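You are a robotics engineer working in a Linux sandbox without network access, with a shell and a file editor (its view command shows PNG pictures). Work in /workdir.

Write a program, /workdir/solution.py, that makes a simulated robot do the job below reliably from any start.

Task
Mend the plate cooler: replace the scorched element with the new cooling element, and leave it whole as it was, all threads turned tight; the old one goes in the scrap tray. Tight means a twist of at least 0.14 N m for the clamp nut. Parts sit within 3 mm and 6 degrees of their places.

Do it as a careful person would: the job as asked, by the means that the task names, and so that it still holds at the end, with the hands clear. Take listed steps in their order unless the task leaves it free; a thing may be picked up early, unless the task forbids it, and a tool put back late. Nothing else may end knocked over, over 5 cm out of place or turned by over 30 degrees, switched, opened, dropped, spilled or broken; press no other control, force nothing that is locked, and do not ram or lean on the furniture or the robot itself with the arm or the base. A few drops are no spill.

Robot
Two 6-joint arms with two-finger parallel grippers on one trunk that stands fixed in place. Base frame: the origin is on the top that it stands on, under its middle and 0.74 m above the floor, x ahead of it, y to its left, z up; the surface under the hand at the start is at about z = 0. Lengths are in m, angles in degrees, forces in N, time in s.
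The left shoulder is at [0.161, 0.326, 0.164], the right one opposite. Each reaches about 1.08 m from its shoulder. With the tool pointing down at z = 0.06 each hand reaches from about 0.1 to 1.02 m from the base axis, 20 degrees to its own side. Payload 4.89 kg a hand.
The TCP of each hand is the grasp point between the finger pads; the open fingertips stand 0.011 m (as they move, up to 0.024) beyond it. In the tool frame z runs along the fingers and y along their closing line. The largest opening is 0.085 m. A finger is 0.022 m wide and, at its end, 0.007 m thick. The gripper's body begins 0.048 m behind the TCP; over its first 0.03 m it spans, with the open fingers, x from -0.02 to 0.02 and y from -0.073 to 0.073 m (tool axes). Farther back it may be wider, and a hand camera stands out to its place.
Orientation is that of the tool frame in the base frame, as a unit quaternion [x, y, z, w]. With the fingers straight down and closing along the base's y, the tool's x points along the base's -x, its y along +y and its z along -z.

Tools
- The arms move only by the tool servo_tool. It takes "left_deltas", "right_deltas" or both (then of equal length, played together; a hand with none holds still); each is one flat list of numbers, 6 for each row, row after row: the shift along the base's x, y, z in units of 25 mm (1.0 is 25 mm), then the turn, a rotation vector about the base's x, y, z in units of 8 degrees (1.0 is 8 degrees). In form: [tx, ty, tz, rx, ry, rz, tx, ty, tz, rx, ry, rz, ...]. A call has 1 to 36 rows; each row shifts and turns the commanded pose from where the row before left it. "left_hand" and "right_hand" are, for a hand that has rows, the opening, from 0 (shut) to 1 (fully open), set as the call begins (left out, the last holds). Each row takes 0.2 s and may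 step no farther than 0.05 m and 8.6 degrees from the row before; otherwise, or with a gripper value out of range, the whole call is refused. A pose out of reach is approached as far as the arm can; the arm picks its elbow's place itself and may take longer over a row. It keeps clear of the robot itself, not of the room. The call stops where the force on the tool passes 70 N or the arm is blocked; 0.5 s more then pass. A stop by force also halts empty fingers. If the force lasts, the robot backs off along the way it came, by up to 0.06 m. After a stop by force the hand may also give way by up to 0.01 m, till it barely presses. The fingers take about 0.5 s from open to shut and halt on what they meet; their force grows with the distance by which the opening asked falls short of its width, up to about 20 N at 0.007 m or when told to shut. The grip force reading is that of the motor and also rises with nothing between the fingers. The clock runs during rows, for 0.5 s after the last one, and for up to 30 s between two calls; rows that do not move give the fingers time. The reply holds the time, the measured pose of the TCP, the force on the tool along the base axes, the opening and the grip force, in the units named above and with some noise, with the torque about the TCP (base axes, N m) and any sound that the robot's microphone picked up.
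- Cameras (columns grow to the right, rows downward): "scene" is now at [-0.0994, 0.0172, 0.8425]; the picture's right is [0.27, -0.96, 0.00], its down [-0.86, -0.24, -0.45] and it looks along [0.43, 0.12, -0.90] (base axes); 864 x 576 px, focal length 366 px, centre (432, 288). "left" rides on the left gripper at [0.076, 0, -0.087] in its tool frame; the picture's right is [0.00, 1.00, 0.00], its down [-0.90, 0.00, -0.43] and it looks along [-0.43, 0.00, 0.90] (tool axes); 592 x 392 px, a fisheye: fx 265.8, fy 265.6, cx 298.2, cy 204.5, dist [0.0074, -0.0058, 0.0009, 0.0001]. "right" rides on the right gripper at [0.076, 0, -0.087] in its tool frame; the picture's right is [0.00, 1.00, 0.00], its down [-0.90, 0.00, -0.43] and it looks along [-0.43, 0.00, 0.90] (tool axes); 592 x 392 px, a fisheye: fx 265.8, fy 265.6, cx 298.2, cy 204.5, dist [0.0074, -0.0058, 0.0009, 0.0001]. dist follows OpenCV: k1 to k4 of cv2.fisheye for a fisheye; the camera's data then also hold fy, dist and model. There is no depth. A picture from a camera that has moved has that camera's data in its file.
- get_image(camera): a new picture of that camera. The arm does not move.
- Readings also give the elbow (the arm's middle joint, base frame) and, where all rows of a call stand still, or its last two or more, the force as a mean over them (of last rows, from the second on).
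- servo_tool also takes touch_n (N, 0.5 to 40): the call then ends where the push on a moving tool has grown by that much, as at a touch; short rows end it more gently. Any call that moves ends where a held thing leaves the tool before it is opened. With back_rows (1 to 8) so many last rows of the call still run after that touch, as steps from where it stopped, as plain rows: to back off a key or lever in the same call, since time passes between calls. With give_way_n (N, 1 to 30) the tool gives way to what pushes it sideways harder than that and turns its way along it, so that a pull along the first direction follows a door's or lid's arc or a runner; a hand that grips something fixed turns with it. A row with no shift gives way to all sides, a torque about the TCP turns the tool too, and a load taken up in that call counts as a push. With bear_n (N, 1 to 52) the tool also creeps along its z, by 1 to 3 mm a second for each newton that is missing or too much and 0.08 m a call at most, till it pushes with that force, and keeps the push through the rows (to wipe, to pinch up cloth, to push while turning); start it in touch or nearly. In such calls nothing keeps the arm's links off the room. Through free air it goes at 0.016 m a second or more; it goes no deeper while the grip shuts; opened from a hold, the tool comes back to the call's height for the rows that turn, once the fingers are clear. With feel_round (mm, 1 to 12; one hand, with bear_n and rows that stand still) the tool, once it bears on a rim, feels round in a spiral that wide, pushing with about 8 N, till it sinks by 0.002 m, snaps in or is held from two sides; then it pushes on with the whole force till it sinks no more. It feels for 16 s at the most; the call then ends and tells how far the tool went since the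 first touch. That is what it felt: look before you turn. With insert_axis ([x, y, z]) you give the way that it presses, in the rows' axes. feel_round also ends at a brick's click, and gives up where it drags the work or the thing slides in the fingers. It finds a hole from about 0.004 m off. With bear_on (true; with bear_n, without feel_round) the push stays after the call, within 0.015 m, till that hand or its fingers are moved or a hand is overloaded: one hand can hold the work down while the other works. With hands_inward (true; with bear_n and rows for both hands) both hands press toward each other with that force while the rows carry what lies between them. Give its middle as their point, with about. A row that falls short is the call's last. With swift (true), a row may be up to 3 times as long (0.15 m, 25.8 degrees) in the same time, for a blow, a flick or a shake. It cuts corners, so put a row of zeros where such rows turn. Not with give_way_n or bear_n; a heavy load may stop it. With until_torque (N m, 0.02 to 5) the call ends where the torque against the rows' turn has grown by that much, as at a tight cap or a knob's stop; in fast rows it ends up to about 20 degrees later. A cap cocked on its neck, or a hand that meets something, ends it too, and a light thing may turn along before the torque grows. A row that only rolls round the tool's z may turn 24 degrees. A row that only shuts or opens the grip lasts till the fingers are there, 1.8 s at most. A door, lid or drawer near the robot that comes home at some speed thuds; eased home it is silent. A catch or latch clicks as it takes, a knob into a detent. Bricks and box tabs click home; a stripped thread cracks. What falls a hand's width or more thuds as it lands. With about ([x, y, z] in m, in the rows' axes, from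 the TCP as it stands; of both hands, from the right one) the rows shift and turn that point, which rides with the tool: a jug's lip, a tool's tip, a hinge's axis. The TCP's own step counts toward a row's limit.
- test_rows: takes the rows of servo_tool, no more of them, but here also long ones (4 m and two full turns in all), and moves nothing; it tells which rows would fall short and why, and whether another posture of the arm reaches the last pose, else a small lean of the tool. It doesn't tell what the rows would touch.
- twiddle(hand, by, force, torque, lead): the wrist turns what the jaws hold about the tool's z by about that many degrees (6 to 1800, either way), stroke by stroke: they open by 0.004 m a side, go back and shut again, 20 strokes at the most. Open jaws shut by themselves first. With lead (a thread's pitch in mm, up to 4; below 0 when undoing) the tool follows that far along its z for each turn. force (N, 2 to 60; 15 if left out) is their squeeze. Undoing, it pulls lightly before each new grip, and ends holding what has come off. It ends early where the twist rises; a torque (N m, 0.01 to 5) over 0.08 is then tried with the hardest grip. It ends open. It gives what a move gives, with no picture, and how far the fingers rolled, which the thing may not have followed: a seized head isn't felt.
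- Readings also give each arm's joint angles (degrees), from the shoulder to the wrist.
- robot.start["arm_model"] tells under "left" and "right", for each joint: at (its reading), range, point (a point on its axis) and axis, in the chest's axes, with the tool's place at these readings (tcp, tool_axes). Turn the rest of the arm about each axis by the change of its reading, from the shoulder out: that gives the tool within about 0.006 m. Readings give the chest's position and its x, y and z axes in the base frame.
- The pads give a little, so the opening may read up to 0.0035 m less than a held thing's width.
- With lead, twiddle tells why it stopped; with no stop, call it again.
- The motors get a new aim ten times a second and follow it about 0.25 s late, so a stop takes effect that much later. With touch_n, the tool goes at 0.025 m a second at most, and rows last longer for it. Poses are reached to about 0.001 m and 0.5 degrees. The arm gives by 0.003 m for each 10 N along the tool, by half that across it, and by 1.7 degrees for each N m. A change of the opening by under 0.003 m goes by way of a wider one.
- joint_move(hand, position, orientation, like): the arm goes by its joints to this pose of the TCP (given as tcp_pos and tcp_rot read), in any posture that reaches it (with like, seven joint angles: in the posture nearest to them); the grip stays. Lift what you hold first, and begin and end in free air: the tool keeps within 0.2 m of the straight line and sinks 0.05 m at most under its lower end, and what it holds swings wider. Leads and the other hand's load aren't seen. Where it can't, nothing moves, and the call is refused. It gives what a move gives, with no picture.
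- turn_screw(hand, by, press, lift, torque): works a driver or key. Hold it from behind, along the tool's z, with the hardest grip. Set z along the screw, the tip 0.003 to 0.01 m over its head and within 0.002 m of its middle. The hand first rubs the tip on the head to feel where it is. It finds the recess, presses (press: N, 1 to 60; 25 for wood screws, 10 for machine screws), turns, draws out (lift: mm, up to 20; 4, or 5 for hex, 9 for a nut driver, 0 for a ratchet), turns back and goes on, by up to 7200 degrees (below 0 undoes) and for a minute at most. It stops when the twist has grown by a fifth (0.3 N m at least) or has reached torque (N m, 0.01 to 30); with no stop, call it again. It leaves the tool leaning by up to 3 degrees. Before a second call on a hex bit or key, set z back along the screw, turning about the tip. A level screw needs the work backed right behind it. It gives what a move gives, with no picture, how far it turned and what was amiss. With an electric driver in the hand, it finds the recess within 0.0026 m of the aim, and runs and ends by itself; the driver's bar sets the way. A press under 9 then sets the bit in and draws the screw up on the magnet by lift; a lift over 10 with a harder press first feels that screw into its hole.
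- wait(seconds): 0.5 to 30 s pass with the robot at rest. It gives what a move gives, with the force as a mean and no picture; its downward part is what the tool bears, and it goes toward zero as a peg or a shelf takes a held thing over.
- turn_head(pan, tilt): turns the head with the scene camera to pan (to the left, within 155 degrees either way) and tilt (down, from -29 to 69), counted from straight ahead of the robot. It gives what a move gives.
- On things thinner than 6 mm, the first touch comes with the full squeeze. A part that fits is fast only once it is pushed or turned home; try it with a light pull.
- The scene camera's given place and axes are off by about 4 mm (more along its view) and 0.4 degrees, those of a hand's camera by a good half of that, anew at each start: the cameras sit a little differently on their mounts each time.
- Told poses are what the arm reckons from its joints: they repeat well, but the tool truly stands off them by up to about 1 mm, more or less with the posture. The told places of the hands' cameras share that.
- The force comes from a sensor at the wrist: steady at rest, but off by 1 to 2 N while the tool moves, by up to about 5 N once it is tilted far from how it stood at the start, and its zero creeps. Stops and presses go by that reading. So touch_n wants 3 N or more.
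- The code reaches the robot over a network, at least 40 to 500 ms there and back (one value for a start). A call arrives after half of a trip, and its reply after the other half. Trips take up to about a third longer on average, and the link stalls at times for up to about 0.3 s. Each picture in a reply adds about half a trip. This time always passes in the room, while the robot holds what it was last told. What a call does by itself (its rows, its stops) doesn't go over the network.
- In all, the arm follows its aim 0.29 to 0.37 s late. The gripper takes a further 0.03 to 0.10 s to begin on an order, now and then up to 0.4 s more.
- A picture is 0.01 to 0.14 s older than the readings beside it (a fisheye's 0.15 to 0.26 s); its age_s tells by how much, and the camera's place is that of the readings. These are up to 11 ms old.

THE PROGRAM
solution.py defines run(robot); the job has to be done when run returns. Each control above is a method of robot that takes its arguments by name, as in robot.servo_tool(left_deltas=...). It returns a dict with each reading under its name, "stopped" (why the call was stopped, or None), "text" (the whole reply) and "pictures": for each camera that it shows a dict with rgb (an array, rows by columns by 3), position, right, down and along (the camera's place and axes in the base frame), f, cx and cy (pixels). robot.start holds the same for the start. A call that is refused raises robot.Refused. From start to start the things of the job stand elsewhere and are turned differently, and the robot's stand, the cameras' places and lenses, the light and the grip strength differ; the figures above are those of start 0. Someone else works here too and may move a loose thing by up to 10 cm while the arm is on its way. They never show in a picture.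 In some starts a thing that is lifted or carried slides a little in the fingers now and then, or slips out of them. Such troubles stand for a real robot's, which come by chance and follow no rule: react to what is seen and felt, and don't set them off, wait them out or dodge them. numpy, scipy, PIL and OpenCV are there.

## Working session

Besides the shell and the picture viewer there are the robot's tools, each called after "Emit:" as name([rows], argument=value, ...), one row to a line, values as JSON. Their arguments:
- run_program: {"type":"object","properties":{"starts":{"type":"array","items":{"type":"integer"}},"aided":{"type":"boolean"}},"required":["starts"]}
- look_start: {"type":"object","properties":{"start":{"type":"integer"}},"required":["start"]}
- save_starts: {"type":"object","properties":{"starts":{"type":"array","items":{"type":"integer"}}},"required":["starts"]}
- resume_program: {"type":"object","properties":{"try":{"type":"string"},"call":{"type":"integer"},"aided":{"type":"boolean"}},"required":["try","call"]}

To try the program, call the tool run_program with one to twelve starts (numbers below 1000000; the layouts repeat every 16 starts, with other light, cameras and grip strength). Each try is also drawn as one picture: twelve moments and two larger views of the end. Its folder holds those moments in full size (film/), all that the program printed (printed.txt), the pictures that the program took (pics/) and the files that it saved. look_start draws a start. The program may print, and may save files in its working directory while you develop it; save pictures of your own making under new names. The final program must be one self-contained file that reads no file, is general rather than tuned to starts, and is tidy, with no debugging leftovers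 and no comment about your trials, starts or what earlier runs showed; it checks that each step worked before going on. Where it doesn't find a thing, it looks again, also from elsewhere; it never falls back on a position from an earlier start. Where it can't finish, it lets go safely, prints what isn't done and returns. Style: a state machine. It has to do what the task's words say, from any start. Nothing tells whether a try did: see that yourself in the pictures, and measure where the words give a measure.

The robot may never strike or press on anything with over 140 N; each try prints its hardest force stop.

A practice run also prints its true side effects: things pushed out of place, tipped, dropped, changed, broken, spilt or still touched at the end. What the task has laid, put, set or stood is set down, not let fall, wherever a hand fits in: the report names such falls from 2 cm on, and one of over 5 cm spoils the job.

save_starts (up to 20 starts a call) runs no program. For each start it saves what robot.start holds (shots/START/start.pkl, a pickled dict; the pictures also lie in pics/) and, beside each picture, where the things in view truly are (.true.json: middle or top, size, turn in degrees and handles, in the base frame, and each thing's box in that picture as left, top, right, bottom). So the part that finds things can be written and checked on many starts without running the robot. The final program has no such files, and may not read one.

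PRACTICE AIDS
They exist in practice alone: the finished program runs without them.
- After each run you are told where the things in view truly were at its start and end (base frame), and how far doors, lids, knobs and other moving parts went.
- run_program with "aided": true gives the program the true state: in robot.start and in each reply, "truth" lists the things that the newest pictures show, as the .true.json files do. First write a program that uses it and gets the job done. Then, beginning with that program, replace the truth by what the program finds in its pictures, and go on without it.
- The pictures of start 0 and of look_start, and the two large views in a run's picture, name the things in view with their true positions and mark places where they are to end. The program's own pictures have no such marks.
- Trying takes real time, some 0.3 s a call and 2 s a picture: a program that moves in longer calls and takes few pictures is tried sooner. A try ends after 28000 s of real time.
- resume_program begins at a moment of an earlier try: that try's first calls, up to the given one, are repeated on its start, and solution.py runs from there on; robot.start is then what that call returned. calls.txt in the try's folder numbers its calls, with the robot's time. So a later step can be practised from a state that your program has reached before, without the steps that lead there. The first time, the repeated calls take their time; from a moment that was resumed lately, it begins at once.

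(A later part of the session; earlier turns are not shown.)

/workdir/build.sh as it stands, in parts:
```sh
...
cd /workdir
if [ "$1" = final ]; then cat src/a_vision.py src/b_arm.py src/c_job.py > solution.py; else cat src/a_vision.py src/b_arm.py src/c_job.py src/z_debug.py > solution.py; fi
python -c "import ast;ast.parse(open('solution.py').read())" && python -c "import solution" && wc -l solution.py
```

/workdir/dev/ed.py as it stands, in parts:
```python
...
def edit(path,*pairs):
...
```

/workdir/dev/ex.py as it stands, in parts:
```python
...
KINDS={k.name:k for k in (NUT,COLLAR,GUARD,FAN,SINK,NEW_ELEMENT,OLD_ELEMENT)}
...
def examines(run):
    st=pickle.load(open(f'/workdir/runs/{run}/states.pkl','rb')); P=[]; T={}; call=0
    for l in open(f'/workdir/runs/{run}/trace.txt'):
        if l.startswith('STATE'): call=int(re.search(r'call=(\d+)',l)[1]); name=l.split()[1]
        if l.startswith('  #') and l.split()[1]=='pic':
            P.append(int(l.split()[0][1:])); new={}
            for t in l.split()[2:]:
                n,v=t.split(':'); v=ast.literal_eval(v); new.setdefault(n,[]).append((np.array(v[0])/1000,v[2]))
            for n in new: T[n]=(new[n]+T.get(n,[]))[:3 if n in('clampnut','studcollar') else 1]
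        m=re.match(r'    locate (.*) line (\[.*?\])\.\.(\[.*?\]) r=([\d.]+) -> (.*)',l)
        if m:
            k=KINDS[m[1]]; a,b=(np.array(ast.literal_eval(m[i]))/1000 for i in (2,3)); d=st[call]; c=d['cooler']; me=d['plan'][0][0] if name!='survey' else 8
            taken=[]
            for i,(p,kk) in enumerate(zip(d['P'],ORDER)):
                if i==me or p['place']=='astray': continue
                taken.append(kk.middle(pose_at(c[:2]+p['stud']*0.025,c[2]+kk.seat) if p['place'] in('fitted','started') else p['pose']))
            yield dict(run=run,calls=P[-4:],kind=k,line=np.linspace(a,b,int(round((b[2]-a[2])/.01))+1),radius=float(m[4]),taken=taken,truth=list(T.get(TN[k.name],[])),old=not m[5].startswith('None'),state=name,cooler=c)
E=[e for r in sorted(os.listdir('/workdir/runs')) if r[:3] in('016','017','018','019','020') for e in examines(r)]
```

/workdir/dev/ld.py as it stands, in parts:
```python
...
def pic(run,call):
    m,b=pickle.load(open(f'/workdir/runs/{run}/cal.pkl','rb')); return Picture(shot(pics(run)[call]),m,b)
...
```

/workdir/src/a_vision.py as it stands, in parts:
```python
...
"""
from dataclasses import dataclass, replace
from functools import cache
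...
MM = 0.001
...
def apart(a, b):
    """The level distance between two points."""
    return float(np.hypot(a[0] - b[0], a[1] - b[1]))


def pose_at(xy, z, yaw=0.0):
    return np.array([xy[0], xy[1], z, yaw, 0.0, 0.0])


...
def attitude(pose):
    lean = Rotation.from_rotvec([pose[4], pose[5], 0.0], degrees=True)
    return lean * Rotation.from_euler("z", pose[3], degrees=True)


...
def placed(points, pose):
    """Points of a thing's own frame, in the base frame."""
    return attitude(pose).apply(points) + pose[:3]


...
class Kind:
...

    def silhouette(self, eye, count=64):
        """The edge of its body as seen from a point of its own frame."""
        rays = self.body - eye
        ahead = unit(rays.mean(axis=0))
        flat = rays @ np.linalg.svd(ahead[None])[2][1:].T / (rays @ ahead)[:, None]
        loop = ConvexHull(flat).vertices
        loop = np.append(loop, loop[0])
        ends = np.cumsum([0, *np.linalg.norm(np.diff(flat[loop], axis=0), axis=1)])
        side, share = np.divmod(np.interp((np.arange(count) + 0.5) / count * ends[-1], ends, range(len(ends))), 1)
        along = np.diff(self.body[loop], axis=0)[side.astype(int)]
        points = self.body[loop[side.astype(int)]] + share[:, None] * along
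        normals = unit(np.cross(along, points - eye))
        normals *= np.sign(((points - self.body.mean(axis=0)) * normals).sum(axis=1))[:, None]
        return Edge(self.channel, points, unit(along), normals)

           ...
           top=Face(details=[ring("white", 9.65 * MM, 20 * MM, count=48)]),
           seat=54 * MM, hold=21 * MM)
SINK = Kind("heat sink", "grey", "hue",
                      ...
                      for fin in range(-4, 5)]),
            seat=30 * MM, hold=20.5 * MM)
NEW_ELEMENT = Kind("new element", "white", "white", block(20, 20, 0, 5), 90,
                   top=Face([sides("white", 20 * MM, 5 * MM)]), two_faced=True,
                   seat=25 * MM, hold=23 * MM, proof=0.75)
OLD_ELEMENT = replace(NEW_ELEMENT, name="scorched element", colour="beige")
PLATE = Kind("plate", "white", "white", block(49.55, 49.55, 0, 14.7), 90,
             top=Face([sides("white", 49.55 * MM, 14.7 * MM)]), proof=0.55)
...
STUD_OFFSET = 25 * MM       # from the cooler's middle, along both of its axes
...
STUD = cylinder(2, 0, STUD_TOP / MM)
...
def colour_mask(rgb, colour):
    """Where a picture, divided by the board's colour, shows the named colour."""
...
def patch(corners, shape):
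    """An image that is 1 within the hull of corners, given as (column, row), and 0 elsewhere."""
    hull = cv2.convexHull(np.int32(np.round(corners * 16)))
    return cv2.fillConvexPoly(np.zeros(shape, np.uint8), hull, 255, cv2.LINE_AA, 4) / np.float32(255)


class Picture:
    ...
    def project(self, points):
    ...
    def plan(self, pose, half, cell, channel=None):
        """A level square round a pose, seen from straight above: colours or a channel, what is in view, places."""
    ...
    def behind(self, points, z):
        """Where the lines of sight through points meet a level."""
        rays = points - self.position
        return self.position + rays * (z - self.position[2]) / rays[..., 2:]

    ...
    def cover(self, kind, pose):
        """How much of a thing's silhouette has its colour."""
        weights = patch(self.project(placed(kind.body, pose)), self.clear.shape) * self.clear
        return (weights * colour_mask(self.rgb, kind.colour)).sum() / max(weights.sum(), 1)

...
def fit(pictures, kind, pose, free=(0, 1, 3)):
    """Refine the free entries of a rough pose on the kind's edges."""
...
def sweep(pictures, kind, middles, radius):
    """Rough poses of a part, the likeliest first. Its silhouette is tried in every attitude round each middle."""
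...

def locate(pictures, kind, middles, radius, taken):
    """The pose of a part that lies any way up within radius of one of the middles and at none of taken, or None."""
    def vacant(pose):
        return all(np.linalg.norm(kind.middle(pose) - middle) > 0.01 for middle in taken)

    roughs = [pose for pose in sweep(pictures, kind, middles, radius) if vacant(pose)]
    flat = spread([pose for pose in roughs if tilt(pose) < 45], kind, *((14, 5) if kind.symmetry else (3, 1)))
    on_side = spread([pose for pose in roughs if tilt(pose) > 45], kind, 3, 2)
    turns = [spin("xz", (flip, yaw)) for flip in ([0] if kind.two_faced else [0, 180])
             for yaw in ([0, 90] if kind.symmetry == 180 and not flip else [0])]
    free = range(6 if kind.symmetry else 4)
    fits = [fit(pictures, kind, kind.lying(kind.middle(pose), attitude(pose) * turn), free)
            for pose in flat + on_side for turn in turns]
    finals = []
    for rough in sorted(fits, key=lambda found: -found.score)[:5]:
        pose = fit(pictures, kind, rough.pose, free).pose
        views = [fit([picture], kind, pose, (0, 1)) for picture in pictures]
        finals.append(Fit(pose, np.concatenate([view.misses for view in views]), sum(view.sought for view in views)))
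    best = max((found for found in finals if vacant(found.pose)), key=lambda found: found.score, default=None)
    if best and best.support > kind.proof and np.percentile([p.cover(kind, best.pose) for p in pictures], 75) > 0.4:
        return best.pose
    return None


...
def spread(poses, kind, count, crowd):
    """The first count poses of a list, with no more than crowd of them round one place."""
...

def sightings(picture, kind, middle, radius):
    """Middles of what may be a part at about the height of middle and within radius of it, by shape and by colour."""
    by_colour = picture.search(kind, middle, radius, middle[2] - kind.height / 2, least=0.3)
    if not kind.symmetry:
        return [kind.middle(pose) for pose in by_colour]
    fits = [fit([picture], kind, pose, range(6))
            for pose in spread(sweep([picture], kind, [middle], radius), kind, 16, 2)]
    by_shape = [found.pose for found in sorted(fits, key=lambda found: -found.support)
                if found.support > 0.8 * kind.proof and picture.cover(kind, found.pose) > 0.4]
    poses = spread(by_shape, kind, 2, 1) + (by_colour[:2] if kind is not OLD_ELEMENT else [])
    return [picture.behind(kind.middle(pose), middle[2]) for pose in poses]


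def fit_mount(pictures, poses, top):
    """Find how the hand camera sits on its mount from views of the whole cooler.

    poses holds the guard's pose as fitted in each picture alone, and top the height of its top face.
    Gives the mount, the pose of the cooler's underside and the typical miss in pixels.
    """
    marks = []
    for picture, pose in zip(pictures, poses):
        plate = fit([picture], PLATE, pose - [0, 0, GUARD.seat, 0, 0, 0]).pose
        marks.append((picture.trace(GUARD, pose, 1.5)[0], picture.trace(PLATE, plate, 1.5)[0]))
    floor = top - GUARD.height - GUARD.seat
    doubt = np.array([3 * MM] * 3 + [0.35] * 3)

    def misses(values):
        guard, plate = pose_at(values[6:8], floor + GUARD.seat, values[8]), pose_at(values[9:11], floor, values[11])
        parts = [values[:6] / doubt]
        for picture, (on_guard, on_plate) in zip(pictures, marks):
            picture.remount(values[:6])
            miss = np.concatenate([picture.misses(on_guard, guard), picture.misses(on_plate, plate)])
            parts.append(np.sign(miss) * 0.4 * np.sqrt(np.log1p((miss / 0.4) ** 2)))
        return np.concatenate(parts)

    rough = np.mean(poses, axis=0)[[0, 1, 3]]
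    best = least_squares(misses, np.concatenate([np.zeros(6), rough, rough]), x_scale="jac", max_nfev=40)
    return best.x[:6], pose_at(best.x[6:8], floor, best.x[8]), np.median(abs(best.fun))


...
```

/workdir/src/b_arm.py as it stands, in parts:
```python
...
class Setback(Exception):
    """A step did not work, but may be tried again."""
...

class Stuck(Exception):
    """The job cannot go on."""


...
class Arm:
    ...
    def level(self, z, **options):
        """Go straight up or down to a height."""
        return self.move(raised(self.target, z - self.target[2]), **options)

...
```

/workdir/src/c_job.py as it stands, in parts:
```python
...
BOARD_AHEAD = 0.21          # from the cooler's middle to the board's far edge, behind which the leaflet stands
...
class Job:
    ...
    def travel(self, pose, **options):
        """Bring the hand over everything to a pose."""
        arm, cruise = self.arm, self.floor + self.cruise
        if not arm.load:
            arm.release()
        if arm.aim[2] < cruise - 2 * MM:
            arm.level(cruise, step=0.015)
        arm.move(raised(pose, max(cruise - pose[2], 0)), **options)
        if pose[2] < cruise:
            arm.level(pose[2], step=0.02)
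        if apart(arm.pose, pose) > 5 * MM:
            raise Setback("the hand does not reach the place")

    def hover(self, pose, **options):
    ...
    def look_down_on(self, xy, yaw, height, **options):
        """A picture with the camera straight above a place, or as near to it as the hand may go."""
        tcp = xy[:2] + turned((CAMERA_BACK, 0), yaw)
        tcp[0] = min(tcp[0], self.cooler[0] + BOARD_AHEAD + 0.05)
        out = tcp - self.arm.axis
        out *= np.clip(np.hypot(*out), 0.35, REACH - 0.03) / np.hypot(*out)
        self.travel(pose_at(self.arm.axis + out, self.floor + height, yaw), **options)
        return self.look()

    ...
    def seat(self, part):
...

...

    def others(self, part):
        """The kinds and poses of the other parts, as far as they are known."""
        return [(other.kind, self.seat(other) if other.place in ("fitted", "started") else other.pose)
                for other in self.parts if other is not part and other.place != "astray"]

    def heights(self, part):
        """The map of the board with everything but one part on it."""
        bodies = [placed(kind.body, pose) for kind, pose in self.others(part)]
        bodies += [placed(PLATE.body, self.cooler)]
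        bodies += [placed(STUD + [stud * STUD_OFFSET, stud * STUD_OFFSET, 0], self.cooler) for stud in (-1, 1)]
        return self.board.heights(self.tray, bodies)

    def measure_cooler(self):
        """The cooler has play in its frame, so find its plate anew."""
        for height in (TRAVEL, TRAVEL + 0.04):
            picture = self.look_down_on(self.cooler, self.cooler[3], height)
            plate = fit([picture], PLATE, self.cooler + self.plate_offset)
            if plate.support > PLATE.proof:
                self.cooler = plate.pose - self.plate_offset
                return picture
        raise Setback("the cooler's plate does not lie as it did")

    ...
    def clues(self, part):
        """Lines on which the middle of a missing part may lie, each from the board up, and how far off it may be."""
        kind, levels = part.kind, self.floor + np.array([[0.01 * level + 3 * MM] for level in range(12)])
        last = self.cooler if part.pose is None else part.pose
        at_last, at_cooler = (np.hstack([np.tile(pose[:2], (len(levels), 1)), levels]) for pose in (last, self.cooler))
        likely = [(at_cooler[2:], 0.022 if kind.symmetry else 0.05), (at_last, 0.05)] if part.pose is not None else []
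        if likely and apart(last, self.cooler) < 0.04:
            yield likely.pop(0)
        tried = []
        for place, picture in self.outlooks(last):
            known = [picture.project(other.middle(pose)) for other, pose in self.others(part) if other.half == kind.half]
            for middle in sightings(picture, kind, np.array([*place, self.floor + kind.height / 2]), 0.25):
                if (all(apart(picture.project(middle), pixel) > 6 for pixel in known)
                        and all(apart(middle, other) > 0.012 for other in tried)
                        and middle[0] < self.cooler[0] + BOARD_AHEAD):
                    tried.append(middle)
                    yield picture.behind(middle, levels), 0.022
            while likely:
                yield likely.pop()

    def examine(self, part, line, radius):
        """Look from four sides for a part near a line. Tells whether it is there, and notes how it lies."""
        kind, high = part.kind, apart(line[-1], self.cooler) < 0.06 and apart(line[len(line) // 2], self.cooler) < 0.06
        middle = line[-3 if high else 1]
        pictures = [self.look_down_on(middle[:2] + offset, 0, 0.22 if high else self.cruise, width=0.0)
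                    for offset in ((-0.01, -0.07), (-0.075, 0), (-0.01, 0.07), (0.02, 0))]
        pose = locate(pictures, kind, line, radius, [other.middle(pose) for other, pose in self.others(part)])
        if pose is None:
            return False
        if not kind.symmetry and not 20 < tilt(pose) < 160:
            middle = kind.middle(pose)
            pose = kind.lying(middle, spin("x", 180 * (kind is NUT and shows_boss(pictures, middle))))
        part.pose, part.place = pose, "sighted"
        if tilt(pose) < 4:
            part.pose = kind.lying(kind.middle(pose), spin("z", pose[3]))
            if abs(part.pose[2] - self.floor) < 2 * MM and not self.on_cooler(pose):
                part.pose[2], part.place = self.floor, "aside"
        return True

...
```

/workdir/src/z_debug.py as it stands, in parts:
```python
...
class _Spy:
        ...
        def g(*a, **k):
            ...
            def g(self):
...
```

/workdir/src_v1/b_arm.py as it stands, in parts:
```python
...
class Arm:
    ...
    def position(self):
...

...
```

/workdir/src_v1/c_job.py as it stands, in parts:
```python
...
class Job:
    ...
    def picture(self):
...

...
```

```bash
cd /workdir/dev && cat ex0.txt ex1.txt | python -c "
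import sys,collections
G=collections.defaultdict(list)
for l in sys.stdin:
    w=l.split()
    if len(w)<6: continue
    d=dict(x.split('=') for x in w[5:]); G[(w[3],w[4])].append((float(d['sup']),d,w[0]))
for k in sorted(G):
    v=sorted(G[k],key=lambda x:x[0],reverse=k[1]!='TRUE')
    print(k,len(v),'; '.join(f\"#{i} s{d['sup']} l{d['loose']} c{d['cov']} t{d['tilt']} z{d['z']} dc{d['dc']}\"+(f\" d{d['d']}\" if k[1]!='TRUE' else '') for s,d,i in v[:5]))
"; grep -B3 -A3 -h "fit heat sink.* 0.6[0-9]$" ../runs/01[678]*/trace.txt | grep -E "fit heat|pic" | head -12
```

```text
('clamp_nut', 'TRUE') 30 #162 s0.71 l0.74 c0.75 t180/0 z36 dc49; #163 s0.82 l1.00 c0.77 t90/90 z21 dc279; #14 s0.85 l1.00 c0.75 t90/90 z21 dc280; #92 s0.85 l1.00 c0.76 t90/90 z21 dc279; #65 s0.87 l0.99 c0.78 t90/90 z21 dc279
('clamp_nut', 'false') 2 #11 s0.42 l0.58 c0.00 t90/0 z96 dc10 d108; #59 s0.39 l0.54 c0.00 t90/180 z97 dc10 d136
('collar', 'TRUE') 15 #17 s0.81 l0.92 c0.62 t0/1 z99 dc35; #10 s1.00 l1.00 c0.87 t0/0 z17 dc139; #18 s1.00 l1.00 c0.90 t0/0 z16 dc126; #48 s1.00 l1.00 c0.89 t0/0 z17 dc89; #50 s1.00 l1.00 c0.88 t0/0 z17 dc147
('collar', 'false') 2 #154 s0.32 l0.36 c0.00 t90/0 z100 dc22 d144; #57 s0.32 l0.33 c0.00 t90/0 z98 dc35 d145
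('collar', 'near') 1 #156 s0.30 l0.33 c0.03 t90/0 z100 dc21 d14
('fan', 'TRUE') 13 #141 s0.75 l0.88 c0.62 t2/0 z21 dc281; #148 s0.78 l0.89 c0.59 t1/0 z21 dc226; #85 s0.78 l0.90 c0.65 t1/0 z21 dc242; #96 s0.79 l0.89 c0.61 t1/0 z21 dc164; #23 s0.80 l0.89 c0.62 t2/0 z21 dc177
('fan', 'false') 13 #135 s0.55 l0.63 c0.00 t109/90 z12 dc270 d247; #6 s0.53 l0.66 c0.00 t96/90 z39 dc6 d134; #137 s0.53 l0.71 c0.10 t162/90 z6 dc175 d291; #132 s0.52 l0.72 c0.07 t166/90 z6 dc176 d291; #136 s0.52 l0.67 c0.00 t84/90 z39 dc25 d106
('guard', 'TRUE') 32 #182 s0.89 l0.91 c0.95 t0/0 z16 dc214; #181 s0.89 l0.95 c0.95 t0/0 z90 dc1; #188 s0.90 l0.93 c0.95 t0/0 z15 dc227; #79 s0.90 l0.92 c0.96 t0/0 z90 dc34; #68 s0.91 l0.94 c0.96 t0/0 z90 dc36
('guard', 'false') 2 #31 s0.34 l0.35 c0.30 t178/6 z24 dc28 d146; #103 s0.33 l0.34 c0.41 t175/161 z20 dc30 d140
('heat_sink', 'TRUE') 22 #121 s0.45 l0.57 c0.95 t89/90 z42 dc89; #127 s0.48 l0.60 c0.91 t90/90 z43 dc89; #114 s0.56 l0.65 c0.93 t89/90 z44 dc89; #190 s0.67 l0.91 c0.94 t0/0 z25 dc317; #184 s0.71 l0.88 c0.94 t0/0 z25 dc242
('heat_sink', 'false') 25 #110 s0.50 l0.50 c0.96 t177/90 z16 dc29 d86; #122 s0.50 l0.50 c0.96 t177/90 z17 dc30 d86; #124 s0.50 l0.50 c0.96 t179/90 z14 dc30 d86; #99 s0.50 l0.50 c0.98 t177/0 z16 dc29 d48; #113 s0.50 l0.50 c0.95 t178/90 z16 dc30 d86
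('new_element', 'TRUE') 13 #160 s0.96 l1.00 c0.94 t23/26 z23 dc112; #168 s0.98 l1.00 c0.97 t15/17 z21 dc78; #0 s1.00 l1.00 c0.97 t1/0 z22 dc193; #108 s1.00 l1.00 c0.97 t2/0 z24 dc193; #170 s1.00 l1.00 c0.97 t1/0 z14 dc326
('scorched_element', 'TRUE') 1 #35 s1.00 l1.00 c0.89 t1/0 z17 dc222
  #370 pic 
    fit heat sink [379.98, -132.51, 10.6, 0.27, 0.0, -0.0] 0.65
    fit heat sink [379.98, -132.51, 10.6, 0.27, 0.0, -0.0] 0.65
  #450 pic 
    fit heat sink [338.35, -173.99, 10.6, -0.3, 0.0, -0.0] 0.61
    fit heat sink [338.35, -173.99, 10.6, -0.3, 0.0, -0.0] 0.61
  #439 pic 
    fit heat sink [394.43, -53.72, 11.3, -0.32, 0.0, -0.0] 0.63
    fit heat sink [394.43, -53.72, 11.3, -0.32, 0.0, -0.0] 0.63
```

```bash
cd /workdir && cp -r src src_v2a && python - <<'P'
import sys; sys.path.insert(0,'/workdir/dev')
from ed import edit
edit('a_vision.py',
('''    def silhouette(self, eye, count=64):''','''    def contains(self, pose, point):
        """Whether a point lies in the box round it, that box being at least 14 mm thick."""
        off_middle = attitude(pose).inv().apply(point - self.middle(pose))
        return np.all(abs(off_middle) < np.maximum([self.half, self.half, self.height / 2], 7 * MM))

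    def resembles(self, other):
        return other.colour == self.colour or {other.colour, self.colour} == {"white", "grey"}

    def silhouette(self, eye, count=64):'''),
('''           seat=54 * MM, hold=21 * MM)''','''           seat=54 * MM, hold=21 * MM, proof=0.55)'''),
('''            seat=30 * MM, hold=20.5 * MM)''','''            seat=30 * MM, hold=20.5 * MM, proof=0.42)'''),
('''seat=25 * MM, hold=23 * MM, proof=0.75)''','''seat=25 * MM, hold=23 * MM, proof=0.6)'''),
('''def locate(pictures, kind, middles, radius, taken):
    """The pose of a part that lies any way up within radius of one of the middles and at none of taken, or None."""
    def vacant(pose):
        return all(np.linalg.norm(kind.middle(pose) - middle) > 0.01 for middle in taken)
''','''def locate(pictures, kind, middles, radius, known):
    """The pose of a part that lies any way up within radius of one of the middles, or None.

    known holds the kinds and poses of the things that it cannot lie inside of.
    """
    def vacant(pose):
        return not any(other.contains(place, kind.middle(pose)) for other, place in known)
'''),
(('def sightings(picture','def fit_mount'),'''def blobs(picture, kind, middle, radius, known):
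    """Middles of the patches of a part's colour that are about its size and are no known thing, the nearest first."""
    cell = kind.half / 10
    rgb, clear, places = picture.plan(pose_at(middle, middle[2]), radius, cell)
    mask = (colour_mask(rgb, kind.colour) & clear).astype(np.uint8)
    for other, pose in known:
        if other.resembles(kind):
            outline = picture.behind(placed(other.body, pose), middle[2])[:, :2] - places[0, 0]
            mask[patch(outline[:, ::-1] / cell, mask.shape) > 0] = 0
    for change in (cv2.MORPH_CLOSE, cv2.MORPH_OPEN):
        mask = cv2.morphologyEx(mask, change, np.ones((4, 4), np.uint8))
    _, _, stats, centres = cv2.connectedComponentsWithStats(mask)
    sizes = stats[:, cv2.CC_STAT_AREA] * (cell / (2 * kind.half)) ** 2
    found = places[0, 0] + centres[(sizes > 0.12) & (sizes < 4), ::-1] * cell
    return [np.array([*xy, middle[2]]) for xy in sorted(found, key=lambda xy: apart(xy, middle))]


def sightings(picture, kind, middle, radius, known):
    """Middles of what may be a part at about the height of middle and within radius of it, by shape and by colour."""
    by_shape = []
    if kind.symmetry:
        fits = [fit([picture], kind, pose, range(6))
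                for pose in spread(sweep([picture], kind, [middle], radius), kind, 16, 2)]
        by_shape = [found.pose for found in sorted(fits, key=lambda found: -found.support)
                    if found.support > 0.55 and picture.cover(kind, found.pose) > 0.4
                    and not any(other.contains(pose, kind.middle(found.pose)) for other, pose in known)]
    by_shape = [picture.behind(kind.middle(pose), middle[2]) for pose in spread(by_shape, kind, 2, 1)]
    return by_shape + blobs(picture, kind, middle, radius, known)[:3]


'''))
edit('b_arm.py',
('''class Stuck(Exception):''','''class FellShort(Setback):
    """The hand has not got to where it was sent."""


class Stuck(Exception):'''))
edit('a_vision.py',('''from dataclasses import''','''from contextlib import suppress
from dataclasses import'''))
edit('c_job.py',
('''        if pose[2] < cruise:
            arm.level(pose[2], step=0.02)
        if apart(arm.pose, pose) > 5 * MM:
            raise Setback("the hand does not reach the place")
''','''        if apart(arm.pose, pose) < 5 * MM and pose[2] < cruise:
            arm.level(pose[2], step=0.02)
        if apart(arm.pose, pose) > 5 * MM:
            raise FellShort("the hand does not reach the place")
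'''),
('''        self.travel(pose_at(self.arm.axis + out, self.floor + height, yaw), **options)
''','''        with suppress(FellShort):
            self.travel(pose_at(self.arm.axis + out, self.floor + height, yaw), **options)
'''),
(('    def others(self, part):','    def measure_cooler'),'''    def others(self, part):
        """The kinds and poses of the cooler's plate and of the other parts, as far as they are known."""
        parts = [(other.kind, self.seat(other) if other.place in ("fitted", "started") else other.pose)
                 for other in self.parts if other is not part and other.place != "astray"]
        return [(PLATE, self.cooler), *parts]

    def heights(self, part):
        """The map of the board with everything but one part on it."""
        studs = [placed(STUD + [stud * STUD_OFFSET, stud * STUD_OFFSET, 0], self.cooler) for stud in (-1, 1)]
        return self.board.heights(self.tray, studs + [placed(kind.body, pose) for kind, pose in self.others(part)])

'''),
(('            known = [picture.project(other.middle','            while likely:'),'''            ground = np.array([*place, self.floor + kind.height / 2])
            for middle in sightings(picture, kind, ground, 0.25, self.others(part)):
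                if all(apart(middle, other) > 0.012 for other in tried) and middle[0] < self.cooler[0] + BOARD_AHEAD:
                    tried.append(middle)
                    yield picture.behind(middle, levels), 0.022
'''),
('''[other.middle(pose) for other, pose in self.others(part)])
        if pose is None''','''self.others(part))
        if pose is None'''),
)
P
./build.sh; cd dev && python - <<'P'
s=open('ex.py').read()
s=s.replace("taken=[]\n","taken=[(PLATE,c)]\n").replace("taken.append(kk.middle(pose_at(c[:2]+p['stud']*0.025,c[2]+kk.seat) if p['place'] in('fitted','started') else p['pose']))","taken.append((kk,pose_at(c[:2]+p['stud']*0.025,c[2]+kk.seat) if p['place'] in('fitted','started') else p['pose']))")
s=s.replace("""        m=re.match(r'    locate (.*) line (\\[.*?\\])\\.\\.(\\[.*?\\]) r=([\\d.]+) -> (.*)',l)
        if m:
            k=KINDS[m[1]]; a,b=(np.array(ast.literal_eval(m[i]))/1000 for i in (2,3));""","""        m=re.match(r'    locate (.*) line (\\[.*?\\])\\.\\.(\\[.*?\\]) r=([\\d.]+) -> (.*)',l); s=re.match(r'    sightings (.*?) \\[',l)
        if s: m=[0,s[1],'[0,0,0]','[0,0,10]','0','S']
        if m:
            k=KINDS[m[1]]; a,b=(np.array(ast.literal_eval(m[i]))/1000 for i in (2,3));""")
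s=s.replace("state=name,","state=name,sight=bool(s),")
s+="SI=[e for e in E if e['sight']]; E=[e for e in E if not e['sight']]\n"
open('ex.py','w').write(s)
P
cat > ex3.py <<'P'
from ex import *
cv2.setNumThreads(1)
par=int(sys.argv[1])
for i,e in enumerate(SI):
    if i%2!=par or (e['state']=='survey' and i%3): continue
    p=pic(e['run'],e['calls'][-1]); k=e['kind']; g=np.array([p.position[0]+.035,p.position[1],e['cooler'][2]+k.height/2])
    S=[m for m in sightings(p,k,g,.25,e['taken']) if m[0]<e['cooler'][0]+.21]; B=blobs(p,k,g,.25,e['taken'])
    T=[p.behind(t[0],g[2]) for t in e['truth'] if not any(o is k and o.contains(q,t[0]) for o,q in e['taken'])]
    d=lambda m:round(min([apart(m,t) for t in T] or [9])*1000)
    print(i,e['run'][-3:],e['calls'][-1],k.name,[d(m) for m in S],'blobs',[d(m) for m in B],'tilt',[t[1] for t in e['truth']][:1],'off',d(g),flush=True)
P
export OMP_NUM_THREADS=1 OPENBLAS_NUM_THREADS=1; (timeout 560 python ex3.py 0 > ex0.txt &  timeout 560 python ex3.py 1 > ex1.txt; wait); cat ex0.txt ex1.txt | wc -l;  cat ex0.txt ex1.txt | sort -n | grep -vE "[a-z] \[[0-9][],]" 
```

```text
1666 solution.py
141
5 100 248 fan [] blobs [358, 421] tilt [90] off 219
6 100 275 fan [325, 129] blobs [325, 129] tilt [90] off 149
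74 112 522 guard [116, 7] blobs [116, 7] tilt [161] off 115
82 113 463 heat sink [280] blobs [280] tilt [90] off 322
83 113 502 heat sink [13, 345, 382] blobs [13, 345, 382] tilt [90] off 125
84 113 517 heat sink [280, 10] blobs [280, 10] tilt [90] off 268
85 113 568 heat sink [15] blobs [15] tilt [90] off 134
86 113 583 heat sink [23, 280] blobs [23, 280] tilt [90] off 258
89 114 246 fan [] blobs [381] tilt [90] off 167
90 114 273 fan [291, 179] blobs [291, 179] tilt [90] off 127
91 114 288 fan [331] blobs [331] tilt [90] off 99
92 114 292 fan [] blobs [378] tilt [90] off 167
93 114 319 fan [294, 173] blobs [294, 173] tilt [90] off 126
94 114 322 fan [33, 333] blobs [33, 333] tilt [90] off 100
95 114 326 fan [] blobs [377] tilt [90] off 167
96 114 353 fan [289, 290, 178] blobs [290, 178] tilt [90] off 127
97 114 368 fan [340] blobs [340] tilt [90] off 100
98 114 372 fan [] blobs [379] tilt [90] off 168
```

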